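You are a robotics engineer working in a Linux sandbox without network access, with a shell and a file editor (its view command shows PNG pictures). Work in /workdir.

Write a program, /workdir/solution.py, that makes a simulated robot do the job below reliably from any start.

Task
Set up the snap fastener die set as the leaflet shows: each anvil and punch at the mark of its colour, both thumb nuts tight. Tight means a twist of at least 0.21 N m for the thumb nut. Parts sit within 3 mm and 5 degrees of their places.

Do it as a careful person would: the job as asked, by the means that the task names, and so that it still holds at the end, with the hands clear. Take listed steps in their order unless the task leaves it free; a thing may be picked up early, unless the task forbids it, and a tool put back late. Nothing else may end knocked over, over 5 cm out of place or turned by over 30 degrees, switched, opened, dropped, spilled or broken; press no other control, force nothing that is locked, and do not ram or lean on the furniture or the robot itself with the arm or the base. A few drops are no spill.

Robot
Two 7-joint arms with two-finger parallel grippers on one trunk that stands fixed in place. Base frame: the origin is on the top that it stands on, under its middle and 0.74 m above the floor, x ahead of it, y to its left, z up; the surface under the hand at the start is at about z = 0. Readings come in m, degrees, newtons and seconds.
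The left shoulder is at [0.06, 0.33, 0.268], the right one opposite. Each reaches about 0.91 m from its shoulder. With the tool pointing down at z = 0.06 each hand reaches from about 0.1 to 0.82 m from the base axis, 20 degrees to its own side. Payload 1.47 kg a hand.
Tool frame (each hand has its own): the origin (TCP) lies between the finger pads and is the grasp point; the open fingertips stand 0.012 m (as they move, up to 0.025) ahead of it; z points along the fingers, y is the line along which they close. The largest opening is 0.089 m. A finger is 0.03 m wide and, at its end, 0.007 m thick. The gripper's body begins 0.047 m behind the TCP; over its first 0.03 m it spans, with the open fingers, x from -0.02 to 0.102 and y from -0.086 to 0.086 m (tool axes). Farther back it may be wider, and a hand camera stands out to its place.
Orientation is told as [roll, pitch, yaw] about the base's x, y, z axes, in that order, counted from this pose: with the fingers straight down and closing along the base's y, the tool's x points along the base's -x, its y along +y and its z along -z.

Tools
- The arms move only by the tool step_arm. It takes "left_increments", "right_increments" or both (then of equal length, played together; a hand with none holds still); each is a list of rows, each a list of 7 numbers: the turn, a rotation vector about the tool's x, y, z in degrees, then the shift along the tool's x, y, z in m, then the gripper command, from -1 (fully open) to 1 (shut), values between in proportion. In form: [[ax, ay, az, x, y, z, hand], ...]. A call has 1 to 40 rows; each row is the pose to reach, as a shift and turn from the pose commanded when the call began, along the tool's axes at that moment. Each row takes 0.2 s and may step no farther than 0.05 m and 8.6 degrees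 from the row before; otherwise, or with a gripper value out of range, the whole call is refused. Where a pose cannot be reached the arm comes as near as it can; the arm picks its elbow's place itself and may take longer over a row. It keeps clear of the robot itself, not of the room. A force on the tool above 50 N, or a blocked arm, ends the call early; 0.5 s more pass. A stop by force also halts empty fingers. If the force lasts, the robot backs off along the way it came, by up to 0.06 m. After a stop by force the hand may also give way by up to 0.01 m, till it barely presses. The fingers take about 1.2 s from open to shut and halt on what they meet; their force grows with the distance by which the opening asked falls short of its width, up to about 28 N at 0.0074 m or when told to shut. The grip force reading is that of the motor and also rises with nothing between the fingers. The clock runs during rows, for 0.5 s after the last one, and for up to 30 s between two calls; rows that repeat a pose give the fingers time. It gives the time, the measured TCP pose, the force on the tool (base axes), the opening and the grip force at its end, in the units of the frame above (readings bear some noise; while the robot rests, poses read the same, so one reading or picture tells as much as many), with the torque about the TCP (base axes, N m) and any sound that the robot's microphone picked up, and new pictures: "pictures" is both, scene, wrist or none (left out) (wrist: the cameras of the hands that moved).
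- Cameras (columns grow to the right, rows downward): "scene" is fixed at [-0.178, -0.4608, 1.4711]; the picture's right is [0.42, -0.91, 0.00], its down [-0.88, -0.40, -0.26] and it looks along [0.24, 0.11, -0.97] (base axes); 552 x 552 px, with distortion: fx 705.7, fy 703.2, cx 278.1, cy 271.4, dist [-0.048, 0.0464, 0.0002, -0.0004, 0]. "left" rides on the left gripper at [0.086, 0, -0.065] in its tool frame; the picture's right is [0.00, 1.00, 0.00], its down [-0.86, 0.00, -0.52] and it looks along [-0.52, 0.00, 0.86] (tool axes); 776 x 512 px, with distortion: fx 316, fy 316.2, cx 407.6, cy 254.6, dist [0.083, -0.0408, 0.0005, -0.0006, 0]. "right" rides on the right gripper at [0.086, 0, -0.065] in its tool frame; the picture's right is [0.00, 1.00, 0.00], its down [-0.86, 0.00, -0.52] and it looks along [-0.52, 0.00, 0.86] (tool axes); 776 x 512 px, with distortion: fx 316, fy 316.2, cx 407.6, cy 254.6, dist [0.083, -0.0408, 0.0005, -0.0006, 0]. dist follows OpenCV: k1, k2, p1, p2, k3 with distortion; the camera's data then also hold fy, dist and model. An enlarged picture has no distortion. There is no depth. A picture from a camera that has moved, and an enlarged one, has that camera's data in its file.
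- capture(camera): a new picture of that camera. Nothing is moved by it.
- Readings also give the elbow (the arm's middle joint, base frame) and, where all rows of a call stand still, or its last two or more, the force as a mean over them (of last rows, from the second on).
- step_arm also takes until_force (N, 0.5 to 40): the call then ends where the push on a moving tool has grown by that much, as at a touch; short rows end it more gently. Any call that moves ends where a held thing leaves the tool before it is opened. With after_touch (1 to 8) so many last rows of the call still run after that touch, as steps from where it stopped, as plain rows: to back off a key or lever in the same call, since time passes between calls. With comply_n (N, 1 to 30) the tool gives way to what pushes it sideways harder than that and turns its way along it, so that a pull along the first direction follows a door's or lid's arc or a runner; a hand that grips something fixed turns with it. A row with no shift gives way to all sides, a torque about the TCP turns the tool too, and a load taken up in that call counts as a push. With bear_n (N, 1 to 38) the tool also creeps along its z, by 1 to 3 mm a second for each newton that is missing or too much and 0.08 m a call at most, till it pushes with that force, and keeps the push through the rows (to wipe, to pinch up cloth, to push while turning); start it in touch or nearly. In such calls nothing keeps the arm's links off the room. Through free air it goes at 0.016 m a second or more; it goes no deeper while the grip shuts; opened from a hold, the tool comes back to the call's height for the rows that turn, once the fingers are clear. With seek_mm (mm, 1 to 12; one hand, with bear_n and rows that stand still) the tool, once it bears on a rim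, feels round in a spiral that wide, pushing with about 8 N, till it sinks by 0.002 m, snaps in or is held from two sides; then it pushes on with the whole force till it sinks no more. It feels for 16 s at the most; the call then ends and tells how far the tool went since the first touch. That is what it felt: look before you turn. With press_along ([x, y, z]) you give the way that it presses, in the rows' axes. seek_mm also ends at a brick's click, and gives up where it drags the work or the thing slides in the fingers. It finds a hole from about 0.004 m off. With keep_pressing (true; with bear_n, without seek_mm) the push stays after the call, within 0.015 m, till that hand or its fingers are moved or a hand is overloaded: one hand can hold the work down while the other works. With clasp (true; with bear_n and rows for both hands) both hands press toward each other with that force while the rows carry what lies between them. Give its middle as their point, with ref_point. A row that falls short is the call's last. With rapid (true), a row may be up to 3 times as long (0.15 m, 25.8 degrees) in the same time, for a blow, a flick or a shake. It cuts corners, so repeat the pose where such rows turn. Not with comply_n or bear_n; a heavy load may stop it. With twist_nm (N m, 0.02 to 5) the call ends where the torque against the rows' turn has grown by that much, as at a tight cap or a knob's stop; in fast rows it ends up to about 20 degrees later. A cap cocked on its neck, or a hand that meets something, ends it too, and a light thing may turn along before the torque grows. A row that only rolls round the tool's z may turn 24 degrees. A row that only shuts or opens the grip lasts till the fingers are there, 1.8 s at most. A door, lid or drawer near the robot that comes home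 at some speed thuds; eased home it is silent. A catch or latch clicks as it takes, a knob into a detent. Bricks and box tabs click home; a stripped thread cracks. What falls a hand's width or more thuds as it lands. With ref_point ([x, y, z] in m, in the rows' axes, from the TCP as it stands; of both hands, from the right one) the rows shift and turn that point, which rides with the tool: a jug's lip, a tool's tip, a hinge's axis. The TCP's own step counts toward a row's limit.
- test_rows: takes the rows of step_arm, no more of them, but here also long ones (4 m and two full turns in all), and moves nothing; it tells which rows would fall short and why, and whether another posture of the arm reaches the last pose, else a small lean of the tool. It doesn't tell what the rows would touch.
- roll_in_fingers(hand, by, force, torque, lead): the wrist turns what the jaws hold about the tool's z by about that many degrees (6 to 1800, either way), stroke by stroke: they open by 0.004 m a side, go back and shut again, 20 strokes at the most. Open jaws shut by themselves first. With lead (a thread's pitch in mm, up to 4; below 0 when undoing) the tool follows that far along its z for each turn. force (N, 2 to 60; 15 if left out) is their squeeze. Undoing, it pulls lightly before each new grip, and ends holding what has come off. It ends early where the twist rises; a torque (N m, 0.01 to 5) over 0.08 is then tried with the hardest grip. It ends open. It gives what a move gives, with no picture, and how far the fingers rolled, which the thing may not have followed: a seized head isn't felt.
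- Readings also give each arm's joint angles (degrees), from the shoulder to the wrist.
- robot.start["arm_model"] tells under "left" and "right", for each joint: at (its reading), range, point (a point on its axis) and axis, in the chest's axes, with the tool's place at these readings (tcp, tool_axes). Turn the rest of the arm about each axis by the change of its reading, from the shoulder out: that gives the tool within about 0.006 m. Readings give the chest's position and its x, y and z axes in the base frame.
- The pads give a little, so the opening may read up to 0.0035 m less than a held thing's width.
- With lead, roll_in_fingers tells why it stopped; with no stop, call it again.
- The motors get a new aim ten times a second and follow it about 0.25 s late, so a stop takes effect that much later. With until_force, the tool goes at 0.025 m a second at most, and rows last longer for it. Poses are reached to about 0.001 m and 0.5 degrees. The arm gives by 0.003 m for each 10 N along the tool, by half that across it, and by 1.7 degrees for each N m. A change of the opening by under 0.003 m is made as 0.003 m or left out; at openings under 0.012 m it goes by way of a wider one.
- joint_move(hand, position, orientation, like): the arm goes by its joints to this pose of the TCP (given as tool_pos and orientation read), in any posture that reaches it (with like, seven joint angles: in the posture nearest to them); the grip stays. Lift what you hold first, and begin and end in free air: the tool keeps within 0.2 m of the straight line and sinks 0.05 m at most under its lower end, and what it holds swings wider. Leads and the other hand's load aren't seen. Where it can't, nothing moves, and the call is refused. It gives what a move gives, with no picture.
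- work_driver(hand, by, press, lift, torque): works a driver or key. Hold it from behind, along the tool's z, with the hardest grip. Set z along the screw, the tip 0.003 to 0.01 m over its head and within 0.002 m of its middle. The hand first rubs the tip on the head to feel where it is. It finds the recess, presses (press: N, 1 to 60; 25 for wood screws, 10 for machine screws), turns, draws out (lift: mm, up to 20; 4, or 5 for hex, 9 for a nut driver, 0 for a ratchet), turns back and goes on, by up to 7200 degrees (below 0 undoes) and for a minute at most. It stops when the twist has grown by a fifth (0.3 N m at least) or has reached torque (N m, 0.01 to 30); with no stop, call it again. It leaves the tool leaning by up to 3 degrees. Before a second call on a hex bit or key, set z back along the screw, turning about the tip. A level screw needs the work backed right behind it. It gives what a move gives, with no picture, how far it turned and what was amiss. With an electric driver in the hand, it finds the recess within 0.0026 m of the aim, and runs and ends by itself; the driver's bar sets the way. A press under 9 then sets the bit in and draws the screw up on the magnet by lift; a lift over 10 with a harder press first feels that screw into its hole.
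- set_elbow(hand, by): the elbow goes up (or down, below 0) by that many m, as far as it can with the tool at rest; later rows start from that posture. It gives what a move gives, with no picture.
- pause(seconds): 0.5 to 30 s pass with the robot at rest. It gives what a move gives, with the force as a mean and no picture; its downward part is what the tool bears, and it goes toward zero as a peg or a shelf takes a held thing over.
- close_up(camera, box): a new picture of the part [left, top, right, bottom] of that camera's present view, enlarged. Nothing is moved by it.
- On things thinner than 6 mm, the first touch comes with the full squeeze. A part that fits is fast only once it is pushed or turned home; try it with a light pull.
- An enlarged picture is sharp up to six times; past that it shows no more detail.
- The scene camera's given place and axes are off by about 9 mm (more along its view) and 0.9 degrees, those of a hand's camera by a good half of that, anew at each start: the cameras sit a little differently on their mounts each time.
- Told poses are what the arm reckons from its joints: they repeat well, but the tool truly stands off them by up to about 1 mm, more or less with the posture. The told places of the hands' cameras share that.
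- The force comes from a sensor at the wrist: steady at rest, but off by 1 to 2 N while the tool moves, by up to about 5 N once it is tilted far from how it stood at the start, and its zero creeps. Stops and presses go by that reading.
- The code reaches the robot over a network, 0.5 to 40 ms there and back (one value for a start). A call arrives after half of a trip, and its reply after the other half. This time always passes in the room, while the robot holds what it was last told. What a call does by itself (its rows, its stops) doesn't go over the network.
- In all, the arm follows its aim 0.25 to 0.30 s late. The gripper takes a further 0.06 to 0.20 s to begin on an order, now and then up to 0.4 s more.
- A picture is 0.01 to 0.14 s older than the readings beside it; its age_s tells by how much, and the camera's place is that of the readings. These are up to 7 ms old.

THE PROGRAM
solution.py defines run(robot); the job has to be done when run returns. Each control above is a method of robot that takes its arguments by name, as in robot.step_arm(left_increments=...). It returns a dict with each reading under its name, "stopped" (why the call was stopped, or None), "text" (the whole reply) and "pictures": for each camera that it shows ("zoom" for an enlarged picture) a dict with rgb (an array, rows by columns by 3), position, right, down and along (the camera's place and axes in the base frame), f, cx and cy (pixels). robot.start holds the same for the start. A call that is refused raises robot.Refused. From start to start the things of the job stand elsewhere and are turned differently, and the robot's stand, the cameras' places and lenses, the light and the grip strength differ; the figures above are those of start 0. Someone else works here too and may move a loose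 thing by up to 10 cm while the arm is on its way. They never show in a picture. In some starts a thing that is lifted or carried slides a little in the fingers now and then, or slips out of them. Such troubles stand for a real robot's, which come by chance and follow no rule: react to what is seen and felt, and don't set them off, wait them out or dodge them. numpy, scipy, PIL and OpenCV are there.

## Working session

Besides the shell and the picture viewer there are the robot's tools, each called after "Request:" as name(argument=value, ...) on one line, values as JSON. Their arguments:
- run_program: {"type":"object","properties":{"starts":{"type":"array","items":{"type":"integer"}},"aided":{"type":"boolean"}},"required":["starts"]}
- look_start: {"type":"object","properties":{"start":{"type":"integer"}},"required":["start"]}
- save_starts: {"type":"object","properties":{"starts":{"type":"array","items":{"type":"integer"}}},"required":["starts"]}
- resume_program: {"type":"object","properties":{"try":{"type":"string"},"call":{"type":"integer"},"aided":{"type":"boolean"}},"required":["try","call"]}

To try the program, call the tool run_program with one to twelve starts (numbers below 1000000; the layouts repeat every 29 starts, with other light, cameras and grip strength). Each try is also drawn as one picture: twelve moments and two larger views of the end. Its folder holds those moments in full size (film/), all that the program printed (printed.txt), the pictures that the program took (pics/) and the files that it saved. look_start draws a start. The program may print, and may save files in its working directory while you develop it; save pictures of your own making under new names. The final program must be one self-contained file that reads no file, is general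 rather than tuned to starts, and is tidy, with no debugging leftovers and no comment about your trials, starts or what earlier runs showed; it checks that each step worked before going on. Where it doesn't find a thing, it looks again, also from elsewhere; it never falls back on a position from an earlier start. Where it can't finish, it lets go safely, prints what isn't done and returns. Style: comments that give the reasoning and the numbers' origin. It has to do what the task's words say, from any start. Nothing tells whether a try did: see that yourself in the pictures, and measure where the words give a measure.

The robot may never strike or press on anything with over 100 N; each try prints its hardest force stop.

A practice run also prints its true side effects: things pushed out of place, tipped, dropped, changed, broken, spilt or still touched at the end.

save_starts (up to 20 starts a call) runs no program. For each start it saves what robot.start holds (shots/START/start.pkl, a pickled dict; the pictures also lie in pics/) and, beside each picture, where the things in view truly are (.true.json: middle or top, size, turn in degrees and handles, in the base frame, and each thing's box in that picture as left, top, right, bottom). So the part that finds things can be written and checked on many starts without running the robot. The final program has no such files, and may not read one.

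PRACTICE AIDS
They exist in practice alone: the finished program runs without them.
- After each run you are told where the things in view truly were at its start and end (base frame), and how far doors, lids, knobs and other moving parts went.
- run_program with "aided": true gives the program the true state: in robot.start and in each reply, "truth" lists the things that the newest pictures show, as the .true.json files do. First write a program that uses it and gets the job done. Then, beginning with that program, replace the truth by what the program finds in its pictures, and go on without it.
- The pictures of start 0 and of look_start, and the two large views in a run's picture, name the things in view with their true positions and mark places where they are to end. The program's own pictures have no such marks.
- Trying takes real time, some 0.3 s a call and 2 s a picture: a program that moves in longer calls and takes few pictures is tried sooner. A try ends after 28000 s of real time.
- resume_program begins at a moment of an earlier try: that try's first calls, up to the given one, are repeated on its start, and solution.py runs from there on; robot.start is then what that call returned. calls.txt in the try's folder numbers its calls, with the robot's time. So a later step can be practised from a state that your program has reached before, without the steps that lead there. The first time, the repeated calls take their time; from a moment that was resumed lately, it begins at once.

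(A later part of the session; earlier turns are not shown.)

```bash
cd /workdir; cat src/d_arm.py src/e_view.py src/f_shoe.py
```

```text
WIDE = 0.0888                   # the largest opening
CAMERA = np.array([0.086, 0, -0.065])


def viewpoint(point, distance, slant, heading):
    """The tool pose from which the camera sees a point, this many degrees off the plumb line,
    looking toward this heading. The line of sight is 24 degrees off the tool's z, which is near
    the picture's middle and between the open fingers."""
    T = turn('yz', 24 - slant, heading) @ DOWN
    return shift(*(point - carry(T, CAMERA + distance * carry(turn('y', -24), UP)))) @ T


class Arm:
    """One arm: its readings, the pose last commanded, and moves that keep clear of things."""

    def __init__(self, robot, name, obstacles):
        self.robot, self.name, self.obstacles = robot, name, obstacles
        start = robot.start
        chest = pose(start['chest position'], np.transpose(start['chest axes']))
        self.chain = Chain(start['arm_model'][name], chest)
        self.side = np.sign(self.chain.shoulder[1])
        self.other = None
        self.held = self.grasp = None       # the part in the fingers, and its pose in the tool
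        self.rest = None                    # a pose in which that part would rest on the table
        self.width = 0.0                    # how wide the part is between the pads
        self.command = -1.0
        self.mount = np.eye(4)              # the camera's true pose in its told one
        self.shoe = None                    # the shoe's pose as this arm reckons it
        self.white = None                   # the table's colour in this camera
        self.read(start)
        self.aim = self.T                   # the pose last commanded
        self.parked = self.T, self.q

    def read(self, reply):
        def get(key):
            return np.array(reply[f'{self.name}_{key}'])

        self.stand(shift(*get('tool_pos')) @ turn('xyz', *get('orientation')) @ DOWN, get('joint angles'))
        self.opening = float(get('opening'))
        self.force, self.torque = get('ft_force'), get('wrist_torque')  # DEV

    def stand(self, T, q):
        self.T, self.q = T, q
        if self.held:
            self.held.T = T @ self.grasp

    @contextlib.contextmanager
    def supposed(self, T, q):
        """Plan as if the arm, and the part in it, stood elsewhere."""
        real = self.T, self.q
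        self.stand(T, q)
        try:
            yield
        finally:
            self.stand(*real)

    def call(self, control, **arguments):
        try:
            reply = getattr(self.robot, control)(**arguments)
        except self.robot.Refused as refusal:
            log('   refused', control, self.name, refusal, self.q, arguments.get('like') and np.array(arguments['like']), self.T[:3, 3], arguments.get('position'))  # DEV
            raise NoWay(f'{control} was refused: {refusal}') from refusal
        log_call(self, control, arguments, reply)  # DEV
        if f'{self.name}_tool_pos' in reply:
            self.read(reply)
            self.other.read(reply)
        return reply

    def rows(self, T, step=0.04, rest=0):
        """Rows for a straight move from the commanded pose."""
        move = difference(self.aim, T)
        move[:3] = np.degrees(move[:3])
        count = int(np.clip(np.ceil(max(norm(move[3:]) / step, norm(move[:3]) / 8)), 1, 40 - rest))
        shares = np.r_[np.arange(1, count + 1) / count, np.ones(rest)]
        return {f'{self.name}_increments': [[*(move * s).tolist(), self.command] for s in shares]}

    def slide(self, T, step=0.04, rest=0, **options):
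        """A straight move. Returns why it was stopped, if it was."""
        move = difference(self.aim, T)
        stopped = self.call('step_arm', **self.rows(T, step, rest), **options)['stopped']
        if stopped and 'until_force' in options:        # the command stays on the move's line
            T = self.aim @ nudge(move * (difference(self.aim, self.T)[3:] @ move[3:]) / (move[3:] @ move[3:] + 1e-12))
        # The arm sticks within about 0.6 mm of its aim, so the aim is the better guess of what
        # the next rows count from, unless the move ended somewhere else.
        miss = difference(T, self.T)
        self.aim = T if norm(miss[3:]) < 1.5 * MM and norm(miss[:3]) < np.radians(1) else self.T
        return stopped

    def set_opening(self, opening):
        self.command = float(np.clip(1 - 2 * opening / WIDE, -1, 1))
        self.slide(self.aim, rest=1)

    def hand(self, camera=True, wider=0):
        return hand_shape(round(((self.width if self.held else self.opening) + wider) / MM), camera)

    def skin(self):
        """Points on the hand and on what it holds, in the tool's frame."""
        held = [carry(self.grasp, self.held.shape.skin)] if self.held else []
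        return np.vstack([self.hand().skin, *held])

    def holds(self):
        """Whether the opening is that of the part; the pads give by up to 3.5 mm."""
        return max(self.width - 4.5 * MM, MM) < self.opening < self.width + 2.5 * MM

    def link_room(self, q):
        """For each posture, how far the links stay from things, the other arm and themselves.
        The robot's own guard halts a hand up to 35 mm from the other arm and 17 mm from its own
        base, so most of that much is no room."""
        tools, balls = self.chain.forward(q)
        link, radii = self.chain.link, self.chain.radii
        moving = link > 1
        room = (clearance(self.obstacles(), balls[:, moving]) - radii[moving]).min(1)
        other_tool, other_balls = self.other.chain.forward(self.other.q)
        gaps = norm(balls[:, :, None] - other_balls[:, None], axis=-1) - radii[:, None] - radii
        other_hand = Body(self.other.hand(), other_tool[0]).distance(balls) - radii
        own = (norm(balls[:, link > 4, None] - balls[:, None, link < 2], axis=-1)
               - radii[link > 4, None] - radii[link < 2])
        # The hand against both arms' links, in the tool's frame.
        near = np.concatenate([balls[:, link < 5], np.broadcast_to(other_balls, balls.shape)], 1)
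        kept = np.r_[(radii + 0.01 * (link < 2))[link < 5], radii + 0.03 * (link < 7)]
        hand = self.hand().distance(carry(inv(tools), near)) - kept
        return np.min([room, gaps.min((1, 2)) - 0.02, other_hand.min(1) - 0.01, own.min((1, 2)),
                       hand.min(1)], 0)

    def hand_room(self, tools):
        """For each tool pose, how far the hand and what it holds stay from things."""
        bodies = self.obstacles() + [Body(self.other.hand(), self.other.T)]
        bodies += [self.other.held] if self.other.held else []
        return clearance(bodies, carry(tools, self.skin())).min(-1)

    def options(self, tools, costs=0, margin=8):
        """The ways to take one of these tool poses, cheapest first, as (cost, tool, posture).
        The cost is in degrees of joint travel. Nearness to a joint limit or to a thing counts as
        further travel; so do a low elbow and a twisted upper arm."""
        found = []
        for T, extra in zip(tools, np.broadcast_to(costs, len(tools))):
            q = self.chain.postures(T, margin)
            cost = norm((q - self.q) * (1, 1, 1, 1, 0.7, 0.7, 0.4), axis=1) + extra
            cost += 4 * np.maximum(35 - self.chain.slack(q), 0) + np.maximum(np.abs(q[:, 2]) - 60, 0)
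            found += [(cost[i], T, q[i]) for i in np.argsort(cost)[:36:2]]
        good = []
        for batch in batches(sorted(found, key=lambda option: option[0]), 150):
            cost, tools, q = (np.array(column) for column in zip(*batch))
            room = self.link_room(q)
            elbow = self.chain.forward(q)[1][:, self.chain.link == 4][:, 0, 2]
            cost += 3000 * np.maximum(0.04 - room, 0) + 600 * np.maximum(0.52 - elbow, 0)
            good += [(cost[i], tools[i], q[i]) for i in np.nonzero(room > 0.008)[0]]
            if len(good) > 60:
                break
        return sorted(good, key=lambda option: option[0])

    def way_is_clear(self, a, b):
        q = np.linspace(a, b, 3 + int(np.abs(b - a).max() / 3))
        if self.link_room(q[1:-1]).min() < min(0.008, self.link_room(a)[0] - MM):
            return False
        tools = self.chain.forward(q)[0]
        gone = norm(tools[:, :3, 3] - tools[[0, -1], None, :3, 3], axis=-1)
        # The hand keeps 2 cm from known things, and 7 cm over the table for the sake of unknown
        # ones. Near the way's ends it needs no more than it has there.
        return all(np.all(room >= np.minimum(usual, (0.7 * room[[0, -1], None] - MM + 0.2 * gone).min(0)))
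                   for room, usual in ((self.hand_room(tools), 0.02),
                                       (carry(tools, self.skin())[..., 2].min(1), 0.07)))

    def route(self, goal):
        """Postures that lead to the goal in straight joint moves: direct, or by way of higher
        places, or by way of postures scattered about the middle."""
        def raised(q, by):
            higher = self.chain.follow(q, shift(z=by) @ self.chain.forward(q)[0][0])
            return [] if higher is None else [higher]

        scatter = np.random.default_rng(0).normal(size=(150, 7)) * np.linspace(8, 50, 150)[:, None]
        detours = [[], *([a] for a in (self.q + goal) / 2 + scatter if self.chain.slack(a) > 5)]
        for height, tries in ((0, 1), (0.05, 1), (0.12, 8), (0.2, 8), (0.1, 150), (0, 150)):
            first, last = (raised(q, height) if height else [] for q in (self.q, goal))
            for detour in detours[:tries]:
                stops = [self.q, *first, *detour, *last, goal]
                legs = sorted(zip(stops, stops[1:]), key=lambda leg: -norm(leg[1] - leg[0]))
                if all(self.way_is_clear(*leg) for leg in legs):
                    return stops
        raise NoWay(f'no clear way for the {self.name} arm')

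    def swing(self, T, q):
        """A short move by the joints. Returns why it was stopped, if it was. Beside the robot's
        own body joint_move keeps a wider berth than rows do, so what it refuses is gone in rows."""
        angles = Rotation.from_matrix((T @ DOWN)[:3, :3]).as_euler('xyz', degrees=True)
        try:
            stopped = self.call('joint_move', hand=self.name, position=T[:3, 3].tolist(),
                                orientation=angles.tolist(), like=q.tolist())['stopped']
            self.aim = self.T if stopped else T
            return stopped
        except NoWay:
            between = np.linspace(self.q, q, 2 + int(np.abs(q - self.q).max() / 20))[1:-1]
            for tool in [*self.chain.forward(between)[0], T]:
                if stopped := self.slide(tool, step=0.025):
                    return stopped
                if norm((self.T - tool)[:3, 3]) > 5 * MM:
                    raise

    def travel(self, T, goal):
        """A move through free air by the joints, in legs short enough to be taken straight."""
        stops = self.route(goal)
        postures = [q for a, b in zip(stops, stops[1:])
                    for q in np.linspace(a, b, 2 + int(np.abs(b - a)[:6].max() / 45))[1:]
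                    if self.chain.slack(q) > 2]
        for q, tool in zip(postures, [*self.chain.forward(postures)[0][:-1], T]):
            stopped = self.swing(tool, q)
            if self.held and not self.holds():
                raise Trouble(f'the {self.held} has slipped out')
            if stopped:
                raise Trouble(f'the {self.name} arm was stopped: {stopped}')
            log_posture(self, q)  # DEV
            if np.abs(self.q - q).max() > 30:
                raise NoWay(f'the {self.name} arm has taken another posture')

    def travel_to_any(self, tools, costs=0):
        """Go to the cheapest of these tool poses that is clear of things and can be got to."""
        tools = np.array(tools)
        clear = self.hand_room(tools) > 0.015
        failure = NoWay(f'the {self.name} arm cannot reach there')
        for _, T, q in self.options(tools[clear], (costs + np.zeros(len(tools)))[clear])[:60:12]:
            try:
                return self.travel(T, q)
            except NoWay as trouble:
                failure = trouble
        raise failure

    def picture(self, points=None):
        """A picture from this hand's camera: its whole view, or enlarged about some points."""
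        if points is None:
            picture = self.call('capture', camera=self.name)['pictures'][self.name]
            if self.white is None:
                self.white = np.median(picture['rgb'].reshape(-1, 3), 0).astype(np.float32)
            self.whole = View(picture, self)
            keep(self.whole, 'whole')  # DEV
            return self.whole
        pixels = self.whole.project(carry(self.whole.tool @ inv(self.T), points))
        size = self.whole.size
        # Enlarging is sharp up to six times.
        span = size * np.clip(np.max((1.15 * np.ptp(pixels, axis=0) + 20) / size), 1 / 6, 1)
        corner = np.clip((pixels.max(0) + pixels.min(0) - span) / 2, 0, size - span)
        reply = self.call('close_up', camera=self.name, box=[int(v) for v in (*corner, *corner + span)])
        keep(View(reply['pictures']['zoom'], self), 'zoom', truth=reply.get('truth'))  # DEV
        return View(reply['pictures']['zoom'], self)


# ---------------------------------------------------------------------------------------------
# Seeing: a picture from a hand camera, and the fit of a shape's edges to pictures.
# ---------------------------------------------------------------------------------------------

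# Hue from, hue to (degrees) and least saturation, once the table's colour is taken for white.
COLOURS = {'red': (-20, 9, 0.33), 'orange': (12, 29, 0.55), 'wood': (24, 38, 0.22),
           'yellow': (36, 58, 0.42), 'green': (120, 170, 0.3), 'blue': (215, 245, 0.38)}


class View:
    """A picture, with the robot as it stood for it."""

    def __init__(self, picture, arm):
        self.arm, self.rgb = arm, picture['rgb']
        axes = np.c_[picture['right'], picture['down'], picture['along']]
        self.told = pose(picture['position'], Rotation.from_matrix(axes).as_matrix())
        self.focus = np.array([picture['f'], picture.get('fy', picture['f'])])
        self.centre = np.array([picture['cx'], picture['cy']])
        self.lens = np.array(picture.get('dist', np.zeros(5)), float)
        self.size = np.array(self.rgb.shape[1::-1])
        self.tool = arm.T
        # Pads that press on a part look sunk into it, and hide that much more of its outline.
        self.hands = [Body(a.hand(camera=a is not arm, wider=-4 * MM if a.held else 0), a.T)
                      for a in (arm, arm.other)]
        self.links = [Balls(a.chain.forward(a.q)[1][0], a.chain.radii) for a in (arm, arm.other)]

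    @property
    def T(self):
        return self.told @ self.arm.mount

    @property
    def eye(self):
        return self.T[:3, 3]

    def project(self, points):
        """Pixels of points. What lies outside the lens's field lands far off the picture."""
        local = carry(inv(self.T), points)
        xy = local[..., :2] / np.maximum(local[..., 2:], 1e-4)
        x, y, r2 = xy[..., 0], xy[..., 1], np.minimum(np.sum(xy * xy, -1), 2.5)
        k1, k2, p1, p2, k3 = self.lens
        gain = 1 + r2 * (k1 + r2 * (k2 + r2 * k3))
        bent = np.stack([x * (gain + 2 * p1 * y + 2 * p2 * x) + p2 * r2,
                         y * (gain + 2 * p2 * x + 2 * p1 * y) + p1 * r2], -1)
        return np.clip(np.where(r2[..., None] < 2.5, bent, xy) * self.focus + self.centre, -1e4, 1e4)

    def rays(self, pixels):
        xy = (np.reshape(pixels, (-1, 1, 2)) - self.centre) / self.focus
        xy = cv2.undistortPoints(xy, np.eye(3), self.lens)[:, 0]
        return unit(np.c_[xy, np.ones(len(xy))] @ self.T[:3, :3].T)

    def at_height(self, pixels, z):
        """Where the rays of these pixels meet a level plane."""
        rays = self.rays(pixels)
        return self.eye + rays * ((z - self.eye[2]) / np.minimum(rays[:, 2:], -0.05))

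    def scale(self, point):
        """Pixels to the metre at a point."""
        return self.focus[0] / max(carry(inv(self.T), point)[2], 0.02)

    def shows(self, points, bodies=(), border=3):
        pixels = self.project(points)
        shown = np.all((pixels > border) & (pixels < self.size - 1 - border), -1)
        for body in [*self.hands, *self.links, *bodies]:
            shown[shown] = ~body.hides(points[shown], self.eye)
        return shown

    def tone(self):
        """The picture on a scale of ratios, so that an edge counts alike in light and shade."""
        return cv2.GaussianBlur(np.log(self.rgb.astype(np.float32) + 25), (0, 0), 1.0)

    def masks(self):
        """Where the picture has each colour."""
        balanced = cv2.GaussianBlur(self.rgb.astype(np.float32), (0, 0), 0.7) / self.arm.white
        hue, saturation, value = cv2.split(cv2.cvtColor(balanced, cv2.COLOR_RGB2HSV))
        lit = value > 0.12
        masks = {name: ((hue - low) % 360 < high - low) & (saturation > least) & lit
                 for name, (low, high, least) in COLOURS.items()}
        masks['wood'] &= ~masks['orange'] & ~masks['yellow']
        # Glare burns the flat top of a brass nut out to white.
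        _, patches = cv2.connectedComponents(np.uint8(self.rgb[..., :2].min(2) > 240))
        rim = cv2.dilate(np.uint8(masks['yellow']), np.ones((5, 5))) > 0
        masks['yellow'] |= np.isin(patches, patches[rim]) & (patches > 0)
        masks['white'] = (value > 0.42) & (saturation < 0.25)

        def shade(width):
            """Brightness against what is left when dark spots under this width are wiped out."""
            size = int(width * self.focus[0] / max(self.eye[2], 0.1)) | 1
            return value / (cv2.morphologyEx(value, cv2.MORPH_CLOSE, np.ones((size, size))) + 1e-3)

        # In glare a black part is as light as a shadow, but a shadow keeps the table's warm tint.
        cool = balanced[..., 2] > 1.05 * balanced[..., 0]
        masks['black'] = (shade(0.06) < np.where(cool, 0.58, 0.3)) & ((saturation < 0.38) | ~lit)
        masks['hole'] = shade(0.02) < 0.75
        return {name: mask.astype(np.uint8) for name, mask in masks.items()}

    def blobs(self, colour, z):
        """The patches of a colour, each as its pixels laid on the level plane at height z, and
        with its area as seen face on."""
        _, labels, stats, _ = cv2.connectedComponentsWithStats(self.masks[colour])
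        for label, (left, top, width, height, count) in enumerate(stats):
            if label and count > 4:
                inside = np.argwhere(labels[top:top + height, left:left + width] == label)
                points = self.at_height(inside[::1 + count // 400, ::-1] + (left, top), z)
                way = carry(inv(self.T), points.mean(0))
                yield points, count * (way[2] / self.focus[0]) ** 2 * way[2] / norm(way)

    def has(self, colour, points):
        """Whether the picture has this colour at each point."""
        return sample(self.masks[colour], np.round(self.project(points))[:, None])[:, 0] > 0


def sample(image, pixels):
    grid = pixels.reshape(len(pixels), -1, 2).astype(np.float32)
    values = cv2.remap(image, grid, None, cv2.INTER_LINEAR, borderMode=cv2.BORDER_REPLICATE)
    return values.reshape(pixels.shape[:-1] + image.shape[2:])


def edges_near(view, body, others, reach):
    """The body's visible edge points, their normals in the picture, and for each the offsets
    (m) and strengths (0 to 1) of the four clearest edges within reach along that normal."""
    scale = view.scale(body.T[:3, 3])
    local, ways = body.shape.outline(carry(inv(body.T), view.eye), max(7 / scale, 1.2 * MM))
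    points, ways = carry(body.T, local), ways @ body.T[:3, :3].T
    shown = view.shows(points, [body, *others]) & (points[:, 2] > -2 * MM)
    points, pixels = points[shown], view.project(points[shown])
    if len(points) < 6:
        return None
    tangents = unit(view.project(points + 0.1 * MM * ways[shown]) - pixels)
    normals = tangents[:, ::-1] * (1, -1)
    half = int(max(reach * scale, 2)) + 3
    steps = np.arange(-half, half + 1)
    lines = pixels[:, None] + steps[:, None] * normals[:, None]
    profile = np.mean([sample(view.tone, lines + t * tangents[:, None]) for t in (-3, -1, 1, 3)], 0)
    slope = norm(profile[:, 2:] - profile[:, :-2], axis=-1) / 2
    before, here, after = slope[:, :-2], slope[:, 1:-1], slope[:, 2:]
    # Grain alone gives slopes of up to 0.012 a pixel; a plain edge has 0.05 and more.
    strength = np.clip((here - 0.012) / 0.04, 0, 1) * (here > before) * (here >= after)
    offsets = steps[2:-2] + (after - before) / np.maximum(4 * here - 2 * before - 2 * after, 1e-6)
    best = np.argsort(-strength - here * (strength > 0), 1)[:, :4]
    return (points, pixels, normals, np.take_along_axis(offsets, best, 1) / scale,
            np.take_along_axis(strength, best, 1))


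def fit_edges(body, views, others, sigma, frame=None, reaches=(3 * MM, 1.2 * MM, 0.6 * MM)):
    """Move the body till its edges lie on the pictures' edges.

    sigma tells how far it may turn (degrees) and shift (mm) along the axes of frame. Each edge
    point is drawn to the picture's edges near it, by a pull that narrows step by step, so that
    shadows and neighbours lose their say. Returns the pose and the share of the edge points
    that found an edge."""
    frame = pose(body.T[:3, 3]) if frame is None else frame
    sigma = np.r_[np.radians(sigma[:3]), np.array(sigma[3:]) * MM] + 1e-9
    start, v, share = inv(frame) @ body.T, np.zeros(6), 0.0
    for reach in reaches:
        now, rows = frame @ nudge(v) @ start, []
        probes = [frame @ nudge(v + 1e-5 * d) @ start @ inv(now) for d in np.eye(6)]
        for view in views:
            found = edges_near(view, Body(body.shape, now), others, reach)
            if found:
                points, pixels, normals, offsets, strengths = found
                moves = view.project(carry(np.array(probes), points)) - pixels
                scale = view.scale(now[:3, 3])
                rows.append((np.sum(moves * normals, -1).T / 1e-5 / scale, offsets, strengths,
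                             np.full(len(points), max(0.8 / scale, 0.15 * MM))))
        if not rows:
            return now, 0.0
        J, offsets, strengths, grain = (np.concatenate(column) for column in zip(*rows))
        step = np.zeros(6)
        for width in np.geomspace(0.6 * reach, 0.2 * reach, 8):
            width = np.maximum(width, grain)
            miss = offsets - (J @ step)[:, None]
            pull = strengths * np.exp(-0.5 * (miss / width[:, None]) ** 2)
            # Neighbouring points err together, so five of them count as one.
            pull = pull / (pull.sum(1, keepdims=True) + 0.1) / (5 * width[:, None] ** 2)
            H = J.T @ (J * pull.sum(1, keepdims=True)) + np.diag(sigma ** -2)
            step = np.linalg.solve(H, J.T @ np.sum(pull * offsets, 1) - v / sigma ** 2)
        v += step
        near = np.abs(offsets - (J @ step)[:, None]) < 2 * grain[:, None]
        share = np.minimum(2.5 * strengths * near, 1).max(1).mean()
    return frame @ nudge(v) @ start, share


# ---------------------------------------------------------------------------------------------
# The shoe is the one thing that is bolted down, so it also serves to calibrate the cameras.
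# ---------------------------------------------------------------------------------------------

def spot_shoe(view):
    """The shoe's pose and the colours of its marks in the order of STATIONS, or None."""
    # A mark has 420 square mm; a post may hide a part of it.
    marks = [[(points.mean(0), colour) for points, area in view.blobs(colour, SHOE_HEIGHT)
              if 120 < area / MM ** 2 < 600] for colour in DIE_COLOURS]
    best, best_share = None, 0.6
    for trio in itertools.product(*marks):
        for (a, first), (b, second), (c, third) in itertools.permutations(trio):
            if abs(norm(c - a) - 0.09) < 0.013 and norm((a + c) / 2 - b) < 0.007:
                T = level(b, c - a) @ shift(*-MARKS[1])
                T, share = fit_edges(Body(SHOE, T), [view], [], (1, 1, 3, 8, 8, 12),
                                     reaches=np.array([8, 4, 2, 1, 0.6]) * MM)
                if share > best_share:
                    best, best_share = (T, [first, second, third]), share
    return best


def calibrate(arm, sightings):
    """Find the camera's true place on the hand from poses of the shoe seen in several views,
    each given in that view's camera frame. Returns the shoe's pose and the worst misfit (m)."""
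    first_view, first_seen = sightings[0]
    first = first_view.T @ first_seen
    guess = level((*first[:2, 3], SHOE_HEIGHT), first[:3, 1])

    def misfits(v):
        shoe = guess @ nudge(np.r_[0, 0, v[6:]])
        return np.array([difference(shoe, view.told @ nudge(v[:6]) @ seen) for view, seen in sightings])

    def residuals(v):
        # A sighting is good to 0.1 degrees and 0.3 mm, the told mount to 0.6 degrees and 7 mm.
        return np.r_[(misfits(v) / np.repeat([0.002, 0.3 * MM], 3)).ravel(),
                     v[:6] / np.repeat([0.01, 7 * MM], 3), v[9] / (0.3 * MM)]

    v = least_squares(residuals, np.zeros(10), x_scale=MM).x
    arm.mount = nudge(v[:6])
    return guess @ nudge(np.r_[0, 0, v[6:]]), np.abs(misfits(v)[:, 3:]).max()
```

```bash
cd /workdir; cat src/g_find.py src/h_bench.py
```

```text
# ---------------------------------------------------------------------------------------------
# Finding things in pictures.
# ---------------------------------------------------------------------------------------------

COARSE = np.array([10, 5, 2.5, 1.2]) * MM       # reaches for a fit that starts from a rough guess
# How freely a fit may turn (degrees) and shift (mm) a long thing: across it, along it and upward.
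ON_TABLE, IN_HOLDER, TUMBLED = (0, 0, 4, 8, 8, 0.3), (0, 2, 4, 8, 8, 0.5), (8, 8, 4, 8, 8, 6)


def in_area(points):
    """Whether points lie on the table in front of the robot, within the arms' reach."""
    return (np.abs(points[..., 0] - 0.31) < 0.4) & (np.abs(points[..., 1]) < 0.85)


def find_leaflet(views):
    """The leaflet is the place where a sheet of its size is full of print and its border bare."""
    sheet = carry(LEAFLET_LEAN, [(0, y, z) for y in np.linspace(-0.19, 0.19, 11)
                                 for z in np.linspace(0.025, 0.2, 6)])
    border = [(-0.015, y, 0) for y in np.linspace(-0.2, 0.2, 9)]
    border += [(0.5 * z, y, z) for y in (-0.23, 0.23) for z in (0.02, 0.05, 0.08, 0.11)]
    places = np.array([(x, y, 0) for x in np.arange(0.35, 0.7, 0.015) for y in np.arange(-0.5, 0.5, 0.02)])
    points = places[:, None] + np.r_[sheet, border]
    printed, shown = np.zeros((2,) + points.shape[:2])
    for view in views:
        spread = cv2.morphologyEx(view.tone.mean(2), cv2.MORPH_GRADIENT, np.ones((3, 3)))
        pixels = view.project(points)
        seen = view.shows(points.reshape(-1, 3)).reshape(points.shape[:2])
        printed += seen * sample(cv2.blur(np.float32(spread > 0.08), (13, 13)), pixels)
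        shown += seen
    share = printed / (shown + 0.5)
    score = share[:, :len(sheet)].mean(1) - share[:, len(sheet):].mean(1)
    paper = Shape([box(0, 420, (0, 305))])
    starts = [shift(*places[np.argmax(score)]) @ shift(x, y) for x in (-0.015, 0, 0.015) for y in (-0.01, 0.01)]
    T, _ = max((fit_edges(Body(paper, start @ LEAFLET_LEAN), views, [], (0, 0, 2, 8, 8, 0), start, COARSE)
                for start in starts), key=lambda fit: fit[1])
    return Body(LEAFLET, T) if score.max() > 0.15 else None


def colour_share(body, colour, views, known):
    """The share of the body's visible surface that has the colour it should. On an anvil or a
    punch only the head is coloured, and the steel shank counts as much as the head."""
    local = body.shape.skin[::1 + len(body.shape.skin) // 300]
    steel = (local[:, 2] < body.shape.mid[0, 2] - body.shape.half[0, 2] - MM) & (colour in DIE_COLOURS)
    points = carry(body.T, local)
    shown = np.array([view.shows(points, [body, *known]) for view in views])
    right = np.array([view.has(colour, points) != steel for view in views])
    return right[shown & ~steel].sum() / ((shown & ~steel).sum() + 1) * (
        right[shown & steel].sum() + 2) / ((shown & steel).sum() + 2)


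def restless(body, known):
    """How much it counts against a pose that it reaches into the table or rests on nothing."""
    points = carry(body.T, body.shape.skin)
    off = max(-points[:, 2].min(), clearance(known, points).min())
    return np.clip(0.06 * (off / MM - 1.5), 0, 0.3)


def best_fit(shape, colour, guesses, views, known, sigma=ON_TABLE):
    """Of these rough poses of a long thing, the one that fits best, if it fits well."""
    def rated(T, reaches):
        points = carry(T, shape.skin[::20]) + MM * UP
        best = sorted(views, key=lambda view: -view.shows(points, known).sum() * view.scale(T[:3, 3]))[:3]
        T, share = fit_edges(Body(shape, T), best, known, sigma, level(points.mean(0), T[:3, 1]), reaches)
        if clearance(known, carry(T, shape.skin[::5])).min() < -6.5 * MM:
            return 0, T
        share *= min(0.3 + colour_share(Body(shape, T), colour, best, known), 1)
        return share - restless(Body(shape, T), known) * (sigma is TUMBLED), T

    tried = []
    for T in guesses:
        if in_area(T[:3, 3]) and not any(
                norm(T[:3, 3] - other[:3, 3]) < 5 * MM and abs(T[:3, 1] @ other[:3, 1]) > 0.996
                and T[:3, 2] @ other[:3, 2] > 0.98 for other in tried):
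            tried.append(T)
    fits = sorted((rated(T, COARSE) for T in tried), key=lambda fit: -fit[0])[:3]
    # A fit can catch on a shadow or a neighbour, so the best ones start again from all round.
    fits += [rated(T @ shift(x, y), COARSE[1:]) for _, T in fits
             for x in (-0.015, -0.006, 0, 0.006, 0.015) for y in (-0.008, 0, 0.008)]
    score, T = max(fits, key=lambda fit: fit[0], default=(0, None))
    log('   best fit', colour, round(float(score), 2), len(tried), T is not None and six(T))  # DEV
    return T if score > 0.55 else None


def long_patches(views, colour, z, length, known):
    """Poses on the table along the patches of a colour that are about this long."""
    for view in views:
        for points, _ in view.blobs(colour, z):
            middle, size, degrees = cv2.minAreaRect(np.float32(points[:, :2]))
            if 0.6 < max(size) / length < 1.5 and view.shows(points, known).mean() > 0.7:
                yield shift(*middle) @ turn('z', degrees + 90 * (size[0] > size[1]))


def hole_pairs(views, z, spacing, known):
    """Poses on the table midway between two holes that lie this far apart at height z."""
    for view in views:
        holes = np.reshape([points.mean(0) for points, area in view.blobs('hole', z)
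                            if 12 < area / MM ** 2 < 220 and np.ptp(points, axis=0).max() < 0.02], (-1, 3))
        holes = holes[in_area(holes)]
        for a, b in itertools.combinations(holes[view.shows(holes, known)], 2):
            if abs(norm(a - b) - spacing) < 3 * MM:
                yield level((a + b) / 2 * (1, 1, 0), b - a)


def tumbled_bars(kind, views, known):
    """Poses of a bar, rolled onto any of its sides, along the straight edges of about its length
    that belong to no known thing."""
    length, corners = 2 * kind.shape.high[1], kind.shape.skin[kind.shape.skin[:, 1] == kind.shape.high[1]]
    rolls = {FENCE: (0, 90), PLATE: (0, 170, 190), GUARD: (0, 35, 65, 90, 115, 145)}[kind]
    for view in views:
        grey = cv2.normalize(view.tone.mean(2), None, 0, 255, cv2.NORM_MINMAX, cv2.CV_8U)
        segments = cv2.createLineSegmentDetector().detect(grey)[0]
        for a, b in view.at_height(segments, 0.01).reshape(-1, 2, 3):
            line = np.linspace(a, b, 7)
            if not (0.5 < norm(b - a) / length < 1.2 and in_area(line).all()
                    and view.shows(line, known).mean() > 0.7 and np.median(clearance(known, line)) > 4 * MM):
                continue
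            spare = max(length - norm(b - a), 0) / 2
            for roll, y in itertools.product(rolls, (-spare, spare) if spare > 6 * MM else [0]):
                section = carry(turn('y', roll), corners)
                for x in (section[:, 0].min(), section[:, 0].max()):
                    yield (level((a + b) / 2 * (1, 1, 0), b - a) @ shift(-x, y, -section[:, 2].min())
                           @ turn('y', roll))


def round_places(views, colour, known):
    """Where a small thing of this colour may be that is none of the known ones, likeliest first.
    The rays through its patches meet there, in the open and not on some surface."""
    rays = [np.reshape([unit(points.mean(0) - view.eye) for points, area in view.blobs(colour, 0.012)
                        if (200 if colour == 'black' else 60) < area / MM ** 2 < 1800], (-1, 3))
            for view in views]
    heights = np.arange(-0.006, 0.13, 0.002)[:, None]
    rated = []
    for view, ray in ((view, ray) for view, some in zip(views, rays) for ray in some if ray[2] < -0.3):
        points = view.eye + ray * (heights - view.eye[2]) / ray[2]
        if not in_area(points[0]):
            continue
        score = -np.abs(heights[:, 0] - 0.012)          # with no other view, it lies on the table
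        for other, some in zip(views, rays):
            if norm(other.eye - view.eye) > 0.05:
                miss = norm(np.cross((points - other.eye)[:, None], some), axis=-1).min(1, initial=1)
                score += np.exp(-0.5 * (miss / (4 * MM)) ** 2)
                score -= 0.5 * (other.shows(points, known) & ~other.has(colour, points))
        best = [np.argmax(score)]
        if score.max() > -0.6 and view.shows(points[best], known) and clearance(known, points[best]) > 4 * MM:
            rated.append((score.max(), points[best[0]]))
    places = []
    for _, point in sorted(rated, key=lambda item: -item[0]):
        if all(norm(point - place) > 0.018 for place in places):
            places.append(point)
    return places


def axes_all_round():
    """Directions about 20 degrees apart, straight up and down among them."""
    return [carry(turn('yz', tilt, heading), UP) for tilt in np.linspace(0, 180, 11)
            for heading in np.linspace(0, 360, int(1 + 17.5 * np.sin(np.radians(tilt))), endpoint=False)]


def refit(part, views, known, sigma=(5, 5, 5, 3, 3, 3), frame=None):
    """Fit a part that is about where it was last seen. Returns its score, from 0 to 1."""
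    frame = pose(part.middle) if frame is None else frame
    part.T, share = fit_edges(part, views, known, sigma, frame, np.array([4, 2, 1, 0.6]) * MM)
    return share * min(0.4 + colour_share(part, part.colour, views, known), 1)


def straighten(part):
    """Give a round part the frame whose x is level. One that is within a fit's error of
    upright is upright."""
    if part.kind.is_round:
        if part.kind.flip is not None and part.T[2, 2] < 0:
            part.T = part.T @ part.kind.flip
        axis = part.T[:3, 2] if abs(part.T[2, 2]) < 0.998 else UP * np.sign(part.T[2, 2])
        part.T = along(axis, part.middle) @ shift(*-part.kind.middle)
    return part


def identify(kinds, colour, middles, views, known):
    """The round part, in whatever attitude, whose coloured body is about at one of these
    places; or None."""
    rated = []
    for middle in middles:
        rough = []
        for kind, axis in itertools.product(kinds, axes_all_round()):
            part = Part(kind, colour, along(axis, middle) @ shift(*-kind.middle))
            if (kind.flip is None or axis[2] > -0.01) and part.points[:, 2].min() > -0.012:
                part.T, share = fit_edges(part, views, known, (8, 8, 0, 2.5, 2.5, 2.5),
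                                          along(axis, middle), (4 * MM,))
                rough.append((share, part))
        rough.sort(key=lambda item: -item[0])
        rated += [(refit(part, views, known) - restless(part, known), part) for _, part in rough[:12]]
        rated.sort(key=lambda item: -item[0])
        if rated and rated[0][0] > 0.66:
            break
    log('   identify', colour, [(p.kind.name, round(float(s), 2), round(float(angle(p.T[:3, 2], UP)))) for s, p in rated[:6]])  # DEV
    return straighten(rated[0][1]) if rated and rated[0][0] > 0.5 else None


# ---------------------------------------------------------------------------------------------
# The bench: what is known of the table, and the looks that keep it up to date.
# ---------------------------------------------------------------------------------------------

HEADINGS = np.arange(-180, 180, 20)


class Bench:
    def __init__(self, robot):
        self.fixtures, self.parts = [STAND, UNSEEN], []
        self.shoe = self.marks = None
        self.arms = [Arm(robot, name, self.obstacles) for name in ('left', 'right')]
        self.arms[0].other, self.arms[1].other = self.arms[::-1]
        self.chance = np.random.default_rng(0)

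    def obstacles(self, *but):
        held = [arm.held for arm in self.arms]
        return self.fixtures + [part for part in self.parts if part not in held and part not in but]

    def park(self, arm):
        """Out to its own side and high above the table, where it hides and hinders nothing."""
        place = np.array([0.16, 0.62 * arm.side, 0.33])
        if norm(arm.T[:3, 3] - place) > 0.01:
            arm.travel_to_any([shift(*place) @ turn('z', -yaw * arm.side) @ DOWN for yaw in (120, 150)])
            arm.parked = arm.T, arm.q

    def use(self, arm):
        """Clear the way for one arm. The two reckon the shoe's place up to 1.5 mm apart."""
        self.park(arm.other)
        if arm.shoe is not None:
            self.place_shoe(arm.shoe)
        return arm

    def place_shoe(self, T):
        change = T @ inv(self.shoe.T)
        for body in [self.shoe, *(part for part in self.parts if part.seat is not None)]:
            body.T = change @ body.T

    def arms_for(self, point):
        """Both arms, the one better placed for this point first. Right beside its own base an
        arm is cramped, and a parked one is woken only for a real gain."""
        def cost(arm):
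            distance = norm((point - arm.chain.shoulder)[:2])
            return max(distance, 0.6 - 2 * distance) + 0.12 * (arm.T[1, 3] * arm.side > 0.6)

        return sorted(self.arms, key=cost)

    def overview(self, arm, x, y):
        """A whole picture from 0.42 m above a point, the fingers toward the far side if it may be."""
        self.use(arm).travel_to_any([viewpoint(np.array([x, y, 0]), 0.42, 8, h) for h in HEADINGS],
                                    np.abs(HEADINGS))
        return arm.picture()

    def overviews(self, places):
        """Overviews of those places (x, y) that an arm can get above."""
        views = []
        for x, y in places:
            for arm in self.arms_for(np.array([x + 0.15, y, 0])):
                with contextlib.suppress(Trouble):
                    views.append(self.overview(arm, x, y))
                    break
        return views

    def calibrate(self, arm):
        """Find the shoe, and look at it from all sides to learn where this hand's camera sits."""
        views, found = [], None
        for y in (self.shoe.T[1, 3] if self.shoe else 0, -0.15, 0.15, -0.3, 0.3):
            views.append(self.overview(arm, 0.25, y))
            if found := spot_shoe(views[-1]):
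                break
        if not found:
            raise Trouble('the shoe is not to be seen')
        middle, sightings = found[0][:3, 3], []
        aside = np.arange(-45, 46, 15)
        for heading, slant in ((0, 20), (90, 35), (180, 20), (270, 35), (45, 15), (315, 15), (135, 15)):
            with contextlib.suppress(Trouble):
                arm.travel_to_any([viewpoint(middle, 0.3, slant, heading + h) for h in aside], 2 * abs(aside))
                view = arm.picture(cuboid(middle, (0.075, 0.15, 0.01)))
                if found := spot_shoe(view):
                    sightings.append((view, inv(view.T) @ found[0]))
                    self.marks = found[1]
            if len(sightings) >= 4:
                shoe, misfit = calibrate(arm, sightings)
                log(arm.name, 'shoe', shoe[:3, 3], 'misfit', misfit, self.marks)  # DEV
                if misfit < 1.5 * MM:
                    arm.shoe, self.shoe = shoe, self.shoe or Body(SHOE, shoe)
                    return views
        raise Trouble(f'the {arm.name} camera could not be calibrated')

    def survey_places(self, scatter=0.0):
        """Places from which the table is seen to 0.6 m either side of the shoe, left side first."""
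        places = [(0.42, 0.08), (0.42, 0.33), (0.2, 0.33), (0.2, -0.2), (0.2, -0.42), (0.42, -0.42),
                  (0.42, -0.17)]
        return places + self.chance.uniform(-scatter, scatter, (7, 2)) + (0, self.shoe.T[1, 3])

    def survey(self):
        """Calibrate both cameras and find everything on the table."""
        left, right = self.arms
        with contextlib.suppress(Trouble):
            self.park(right)
        views = self.calibrate(left) + self.overviews(self.survey_places()[:3])
        views += self.calibrate(right) + self.overviews(self.survey_places()[3:])
        while not (leaflet := find_leaflet(views)):
            if len(views) > 25:
                raise Trouble('the leaflet is not to be seen')
            views += self.overviews(self.survey_places(0.08))
        self.fixtures = [STAND, self.shoe, leaflet, Body(WALL, shift(leaflet.T[0, 3]))]
        for shape in RACKS[::-1]:
            guesses = long_patches(views, 'wood', 0.85 * shape.high[2], 0.15, [leaflet])
            T = best_fit(shape, 'wood', guesses, views, self.fixtures)
            self.fixtures += [] if T is None else [Body(shape, T)]
        self.find_missing(views)

    def look_closely(self, middle, points):
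        """Enlarged pictures of these points: two, from 45 degrees apart, as far as that can be had.
        What hides the middle counts most, and chance keeps a second look from repeating the first."""
        screens = [body for body in self.obstacles() if body.distance(middle[None]) > 3 * MM]
        targets = [some[clearance(screens, some) > 0] for some in (points, cuboid(middle, 8 * MM))]
        screens += [Balls(*(array[arm.chain.link < 2] for array in (arm.chain.middles, arm.chain.radii)))
                    for arm in self.arms]
        tools = np.array([viewpoint(middle, distance + 0.4 * np.ptp(points, axis=0).max(), slant, heading)
                          for distance, slant in ((0.24, 5), (0.24, 18), (0.24, 30), (0.24, 45), (0.32, 25), (0.32, 55))
                          for heading in HEADINGS])
        eyes = carry(tools, [CAMERA])[:, 0]
        costs = self.chance.uniform(0, 40, len(tools)) + 500 * norm(eyes - middle, axis=1)
        for some, weight in zip(targets, (300, 900)):
            costs += [weight * np.any([body.hides(some, eye) for body in screens], 0).sum() / max(len(some), 1)
                      for eye in eyes]
        views = []
        for arm in self.arms_for(middle):
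            with contextlib.suppress(Trouble):
                while len(views) < 2:
                    apart = angle(eyes - middle, views[0].eye - middle if views else UP)
                    extra = 12 * np.maximum(45 - apart, 0) if views else 60 * (apart < 20)
                    suits = apart > 15 * len(views)
                    self.use(arm).travel_to_any(tools[suits], (costs + extra)[suits])
                    views.append(arm.picture(points))
        if not views:
            raise NoWay('no hand can get a view of it')
        return views

    def missing(self, colour):
        """The kinds of which a part of this colour is unaccounted for."""
        return [kind for kind in STEPS if colour in kind.colours
                and sum(part.kind is kind and part.colour == colour for part in self.parts)
                < len(kind.seats) // len(kind.colours)]

    def examine_bar(self, kind, guesses, sigma):
        """Look closely at a bar that may be in one of these poses, and note it if so."""
        points = carry(np.array(guesses), kind.shape.skin[::10]).reshape(-1, 3)
        with contextlib.suppress(Trouble):
            views = self.look_closely(points.mean(0), points)
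            T = best_fit(kind.shape, kind.colours[0], guesses, views, self.obstacles(), sigma)
            self.parts += [] if T is None else [Part(kind, kind.colours[0], T)]

    def find_bars(self, views, tumbled):
        """A bar that stands as it should shows by its colour or by its two holes. One that may
        have fallen is searched for by its edges, and seen from near in every attitude."""
        for kind, sigma, hints in (
                (GUARD, IN_HOLDER, functools.partial(long_patches, views, 'yellow', 0.045, 0.14)),
                (PLATE, ON_TABLE, functools.partial(hole_pairs, views, 0.014, 0.2)),
                (FENCE, ON_TABLE, functools.partial(hole_pairs, views, 0.016, 0.11))):
            colour, known = kind.colours[0], self.obstacles()
            if kind not in self.missing(colour):
                continue
            guesses = [shift(z=HOLDER_FLOOR * (kind is GUARD)) @ T for T in hints(known)]
            if (T := best_fit(kind.shape, colour, guesses, views, known, sigma)) is not None:
                if kind is GUARD and not any(body.shape is HOLDER for body in known):
                    foot = level(T[:3, 3] * (1, 1, 0), T[:3, 1])
                    self.fixtures.append(Body(HOLDER, fit_edges(
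                        Body(HOLDER, foot), views, [*known, Body(kind.shape, T)], (0, 0, 0.5, 1, 5, 0),
                        foot, COARSE[1:])[0]))
                self.examine_bar(kind, [T], sigma)
            if tumbled and kind in self.missing(colour):
                guesses += tumbled_bars(kind, views, known)
                if (T := best_fit(kind.shape, colour, guesses, views, known, TUMBLED)) is not None:
                    axis = pose((kind.shape.low + kind.shape.high) / 2)
                    rolls = (0,) if kind is GUARD else (0, 90, 180, 270)
                    self.examine_bar(kind, [T @ axis @ turn('y', roll) @ inv(axis) for roll in rolls], TUMBLED)

    def examine(self, colour, places):
        """Look closely at places near one another where a round part of this colour may be, and
        note it if so."""
        kinds = [kind for kind in self.missing(colour) if kind.is_round]
        reach, middle = 0.045 if PUNCH in kinds else 0.025, np.mean(places, 0)
        views = self.look_closely(middle, np.vstack([cuboid(place + 0.01 * UP, (reach, reach, 0.02))
                                                     for place in places]))
        known = self.obstacles()
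        nearer = [place for place in round_places(views, colour, known) if norm(place - middle) < 0.03]
        part = identify(kinds, colour, [*nearer[:2], *places], views, known)
        log('examine', colour, places[0], nearer, part)  # DEV
        self.parts += [part] if part else []

    def find_missing(self, views, tumbled=False):
        """Look for the parts that are unaccounted for, where these pictures hint at them."""
        self.find_bars(views, tumbled)
        colours = ('red', 'green', 'blue', 'yellow', 'orange', 'black')
        hints = {colour: round_places(views, colour, self.obstacles())[:6]
                 for colour in colours if self.missing(colour)}
        # In each round, as many of the likeliest places as parts are lacking, from left to right.
        while due := [(colour, hints[colour].pop(0)) for colour in hints
                      for _ in range(self.lacking(colour)) if hints[colour]]:
            for colour, place in sorted(due, key=lambda hint: hint[1][1], reverse=bool(self.arms[0].T[1, 3] < 0.6)):
                if self.lacking(colour) and clearance(self.obstacles(), place[None]) > 3 * MM:
                    with contextlib.suppress(Trouble):
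                        self.examine(colour, [place])

    def lacking(self, colour):
        kinds = [kind for kind in self.missing(colour) if kind.is_round]
        return (sum(len(kind.seats) // len(kind.colours) for kind in kinds)
                - sum(part.kind in kinds and part.colour == colour for part in self.parts))

    def forget_gone(self, parts, views):
        """Forget those of the parts that these pictures should show and do not."""
        for part in parts:
            known = self.obstacles(part)
            best = sorted((view for view in views if view.shows(part.points, known).mean() > 0.7),
                          key=lambda view: norm(view.eye - part.middle))[:3]
            if best and (score := refit(Part(part.kind, part.colour, part.T), best, known, np.ones(6))) < 0.3:
                log('  gone', part, score)  # DEV
                self.parts.remove(part)

    def review(self, places):
        """Look the table over from these places: forget the loose parts that are no longer where
        they were, and search for all that are unaccounted for."""
        views = self.overviews(places)
        self.forget_gone([part for part in self.parts if part.seat is None], views)
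        self.find_missing(views, tumbled=True)

    def complete(self):
        return len(self.parts) == sum(len(kind.seats) for kind in STEPS)

    def find_again(self, part, guesses=()):
        """Search for a part whose pose is in doubt: first at these poses, then round about its
        last place, then on the whole table."""
        self.parts.remove(part)
        with contextlib.suppress(Trouble):
            if guesses and part.kind.is_round:
                self.examine(part.colour, [carry(T, part.kind.middle) for T in guesses])
            elif guesses:
                self.examine_bar(part.kind, guesses, TUMBLED)
        for places in (part.middle[:2] + np.array([(0, 0), (-0.08, 0.13), (-0.08, -0.13)]),
                       self.survey_places(0.03)):
            if not self.complete():
                self.review(places)
```

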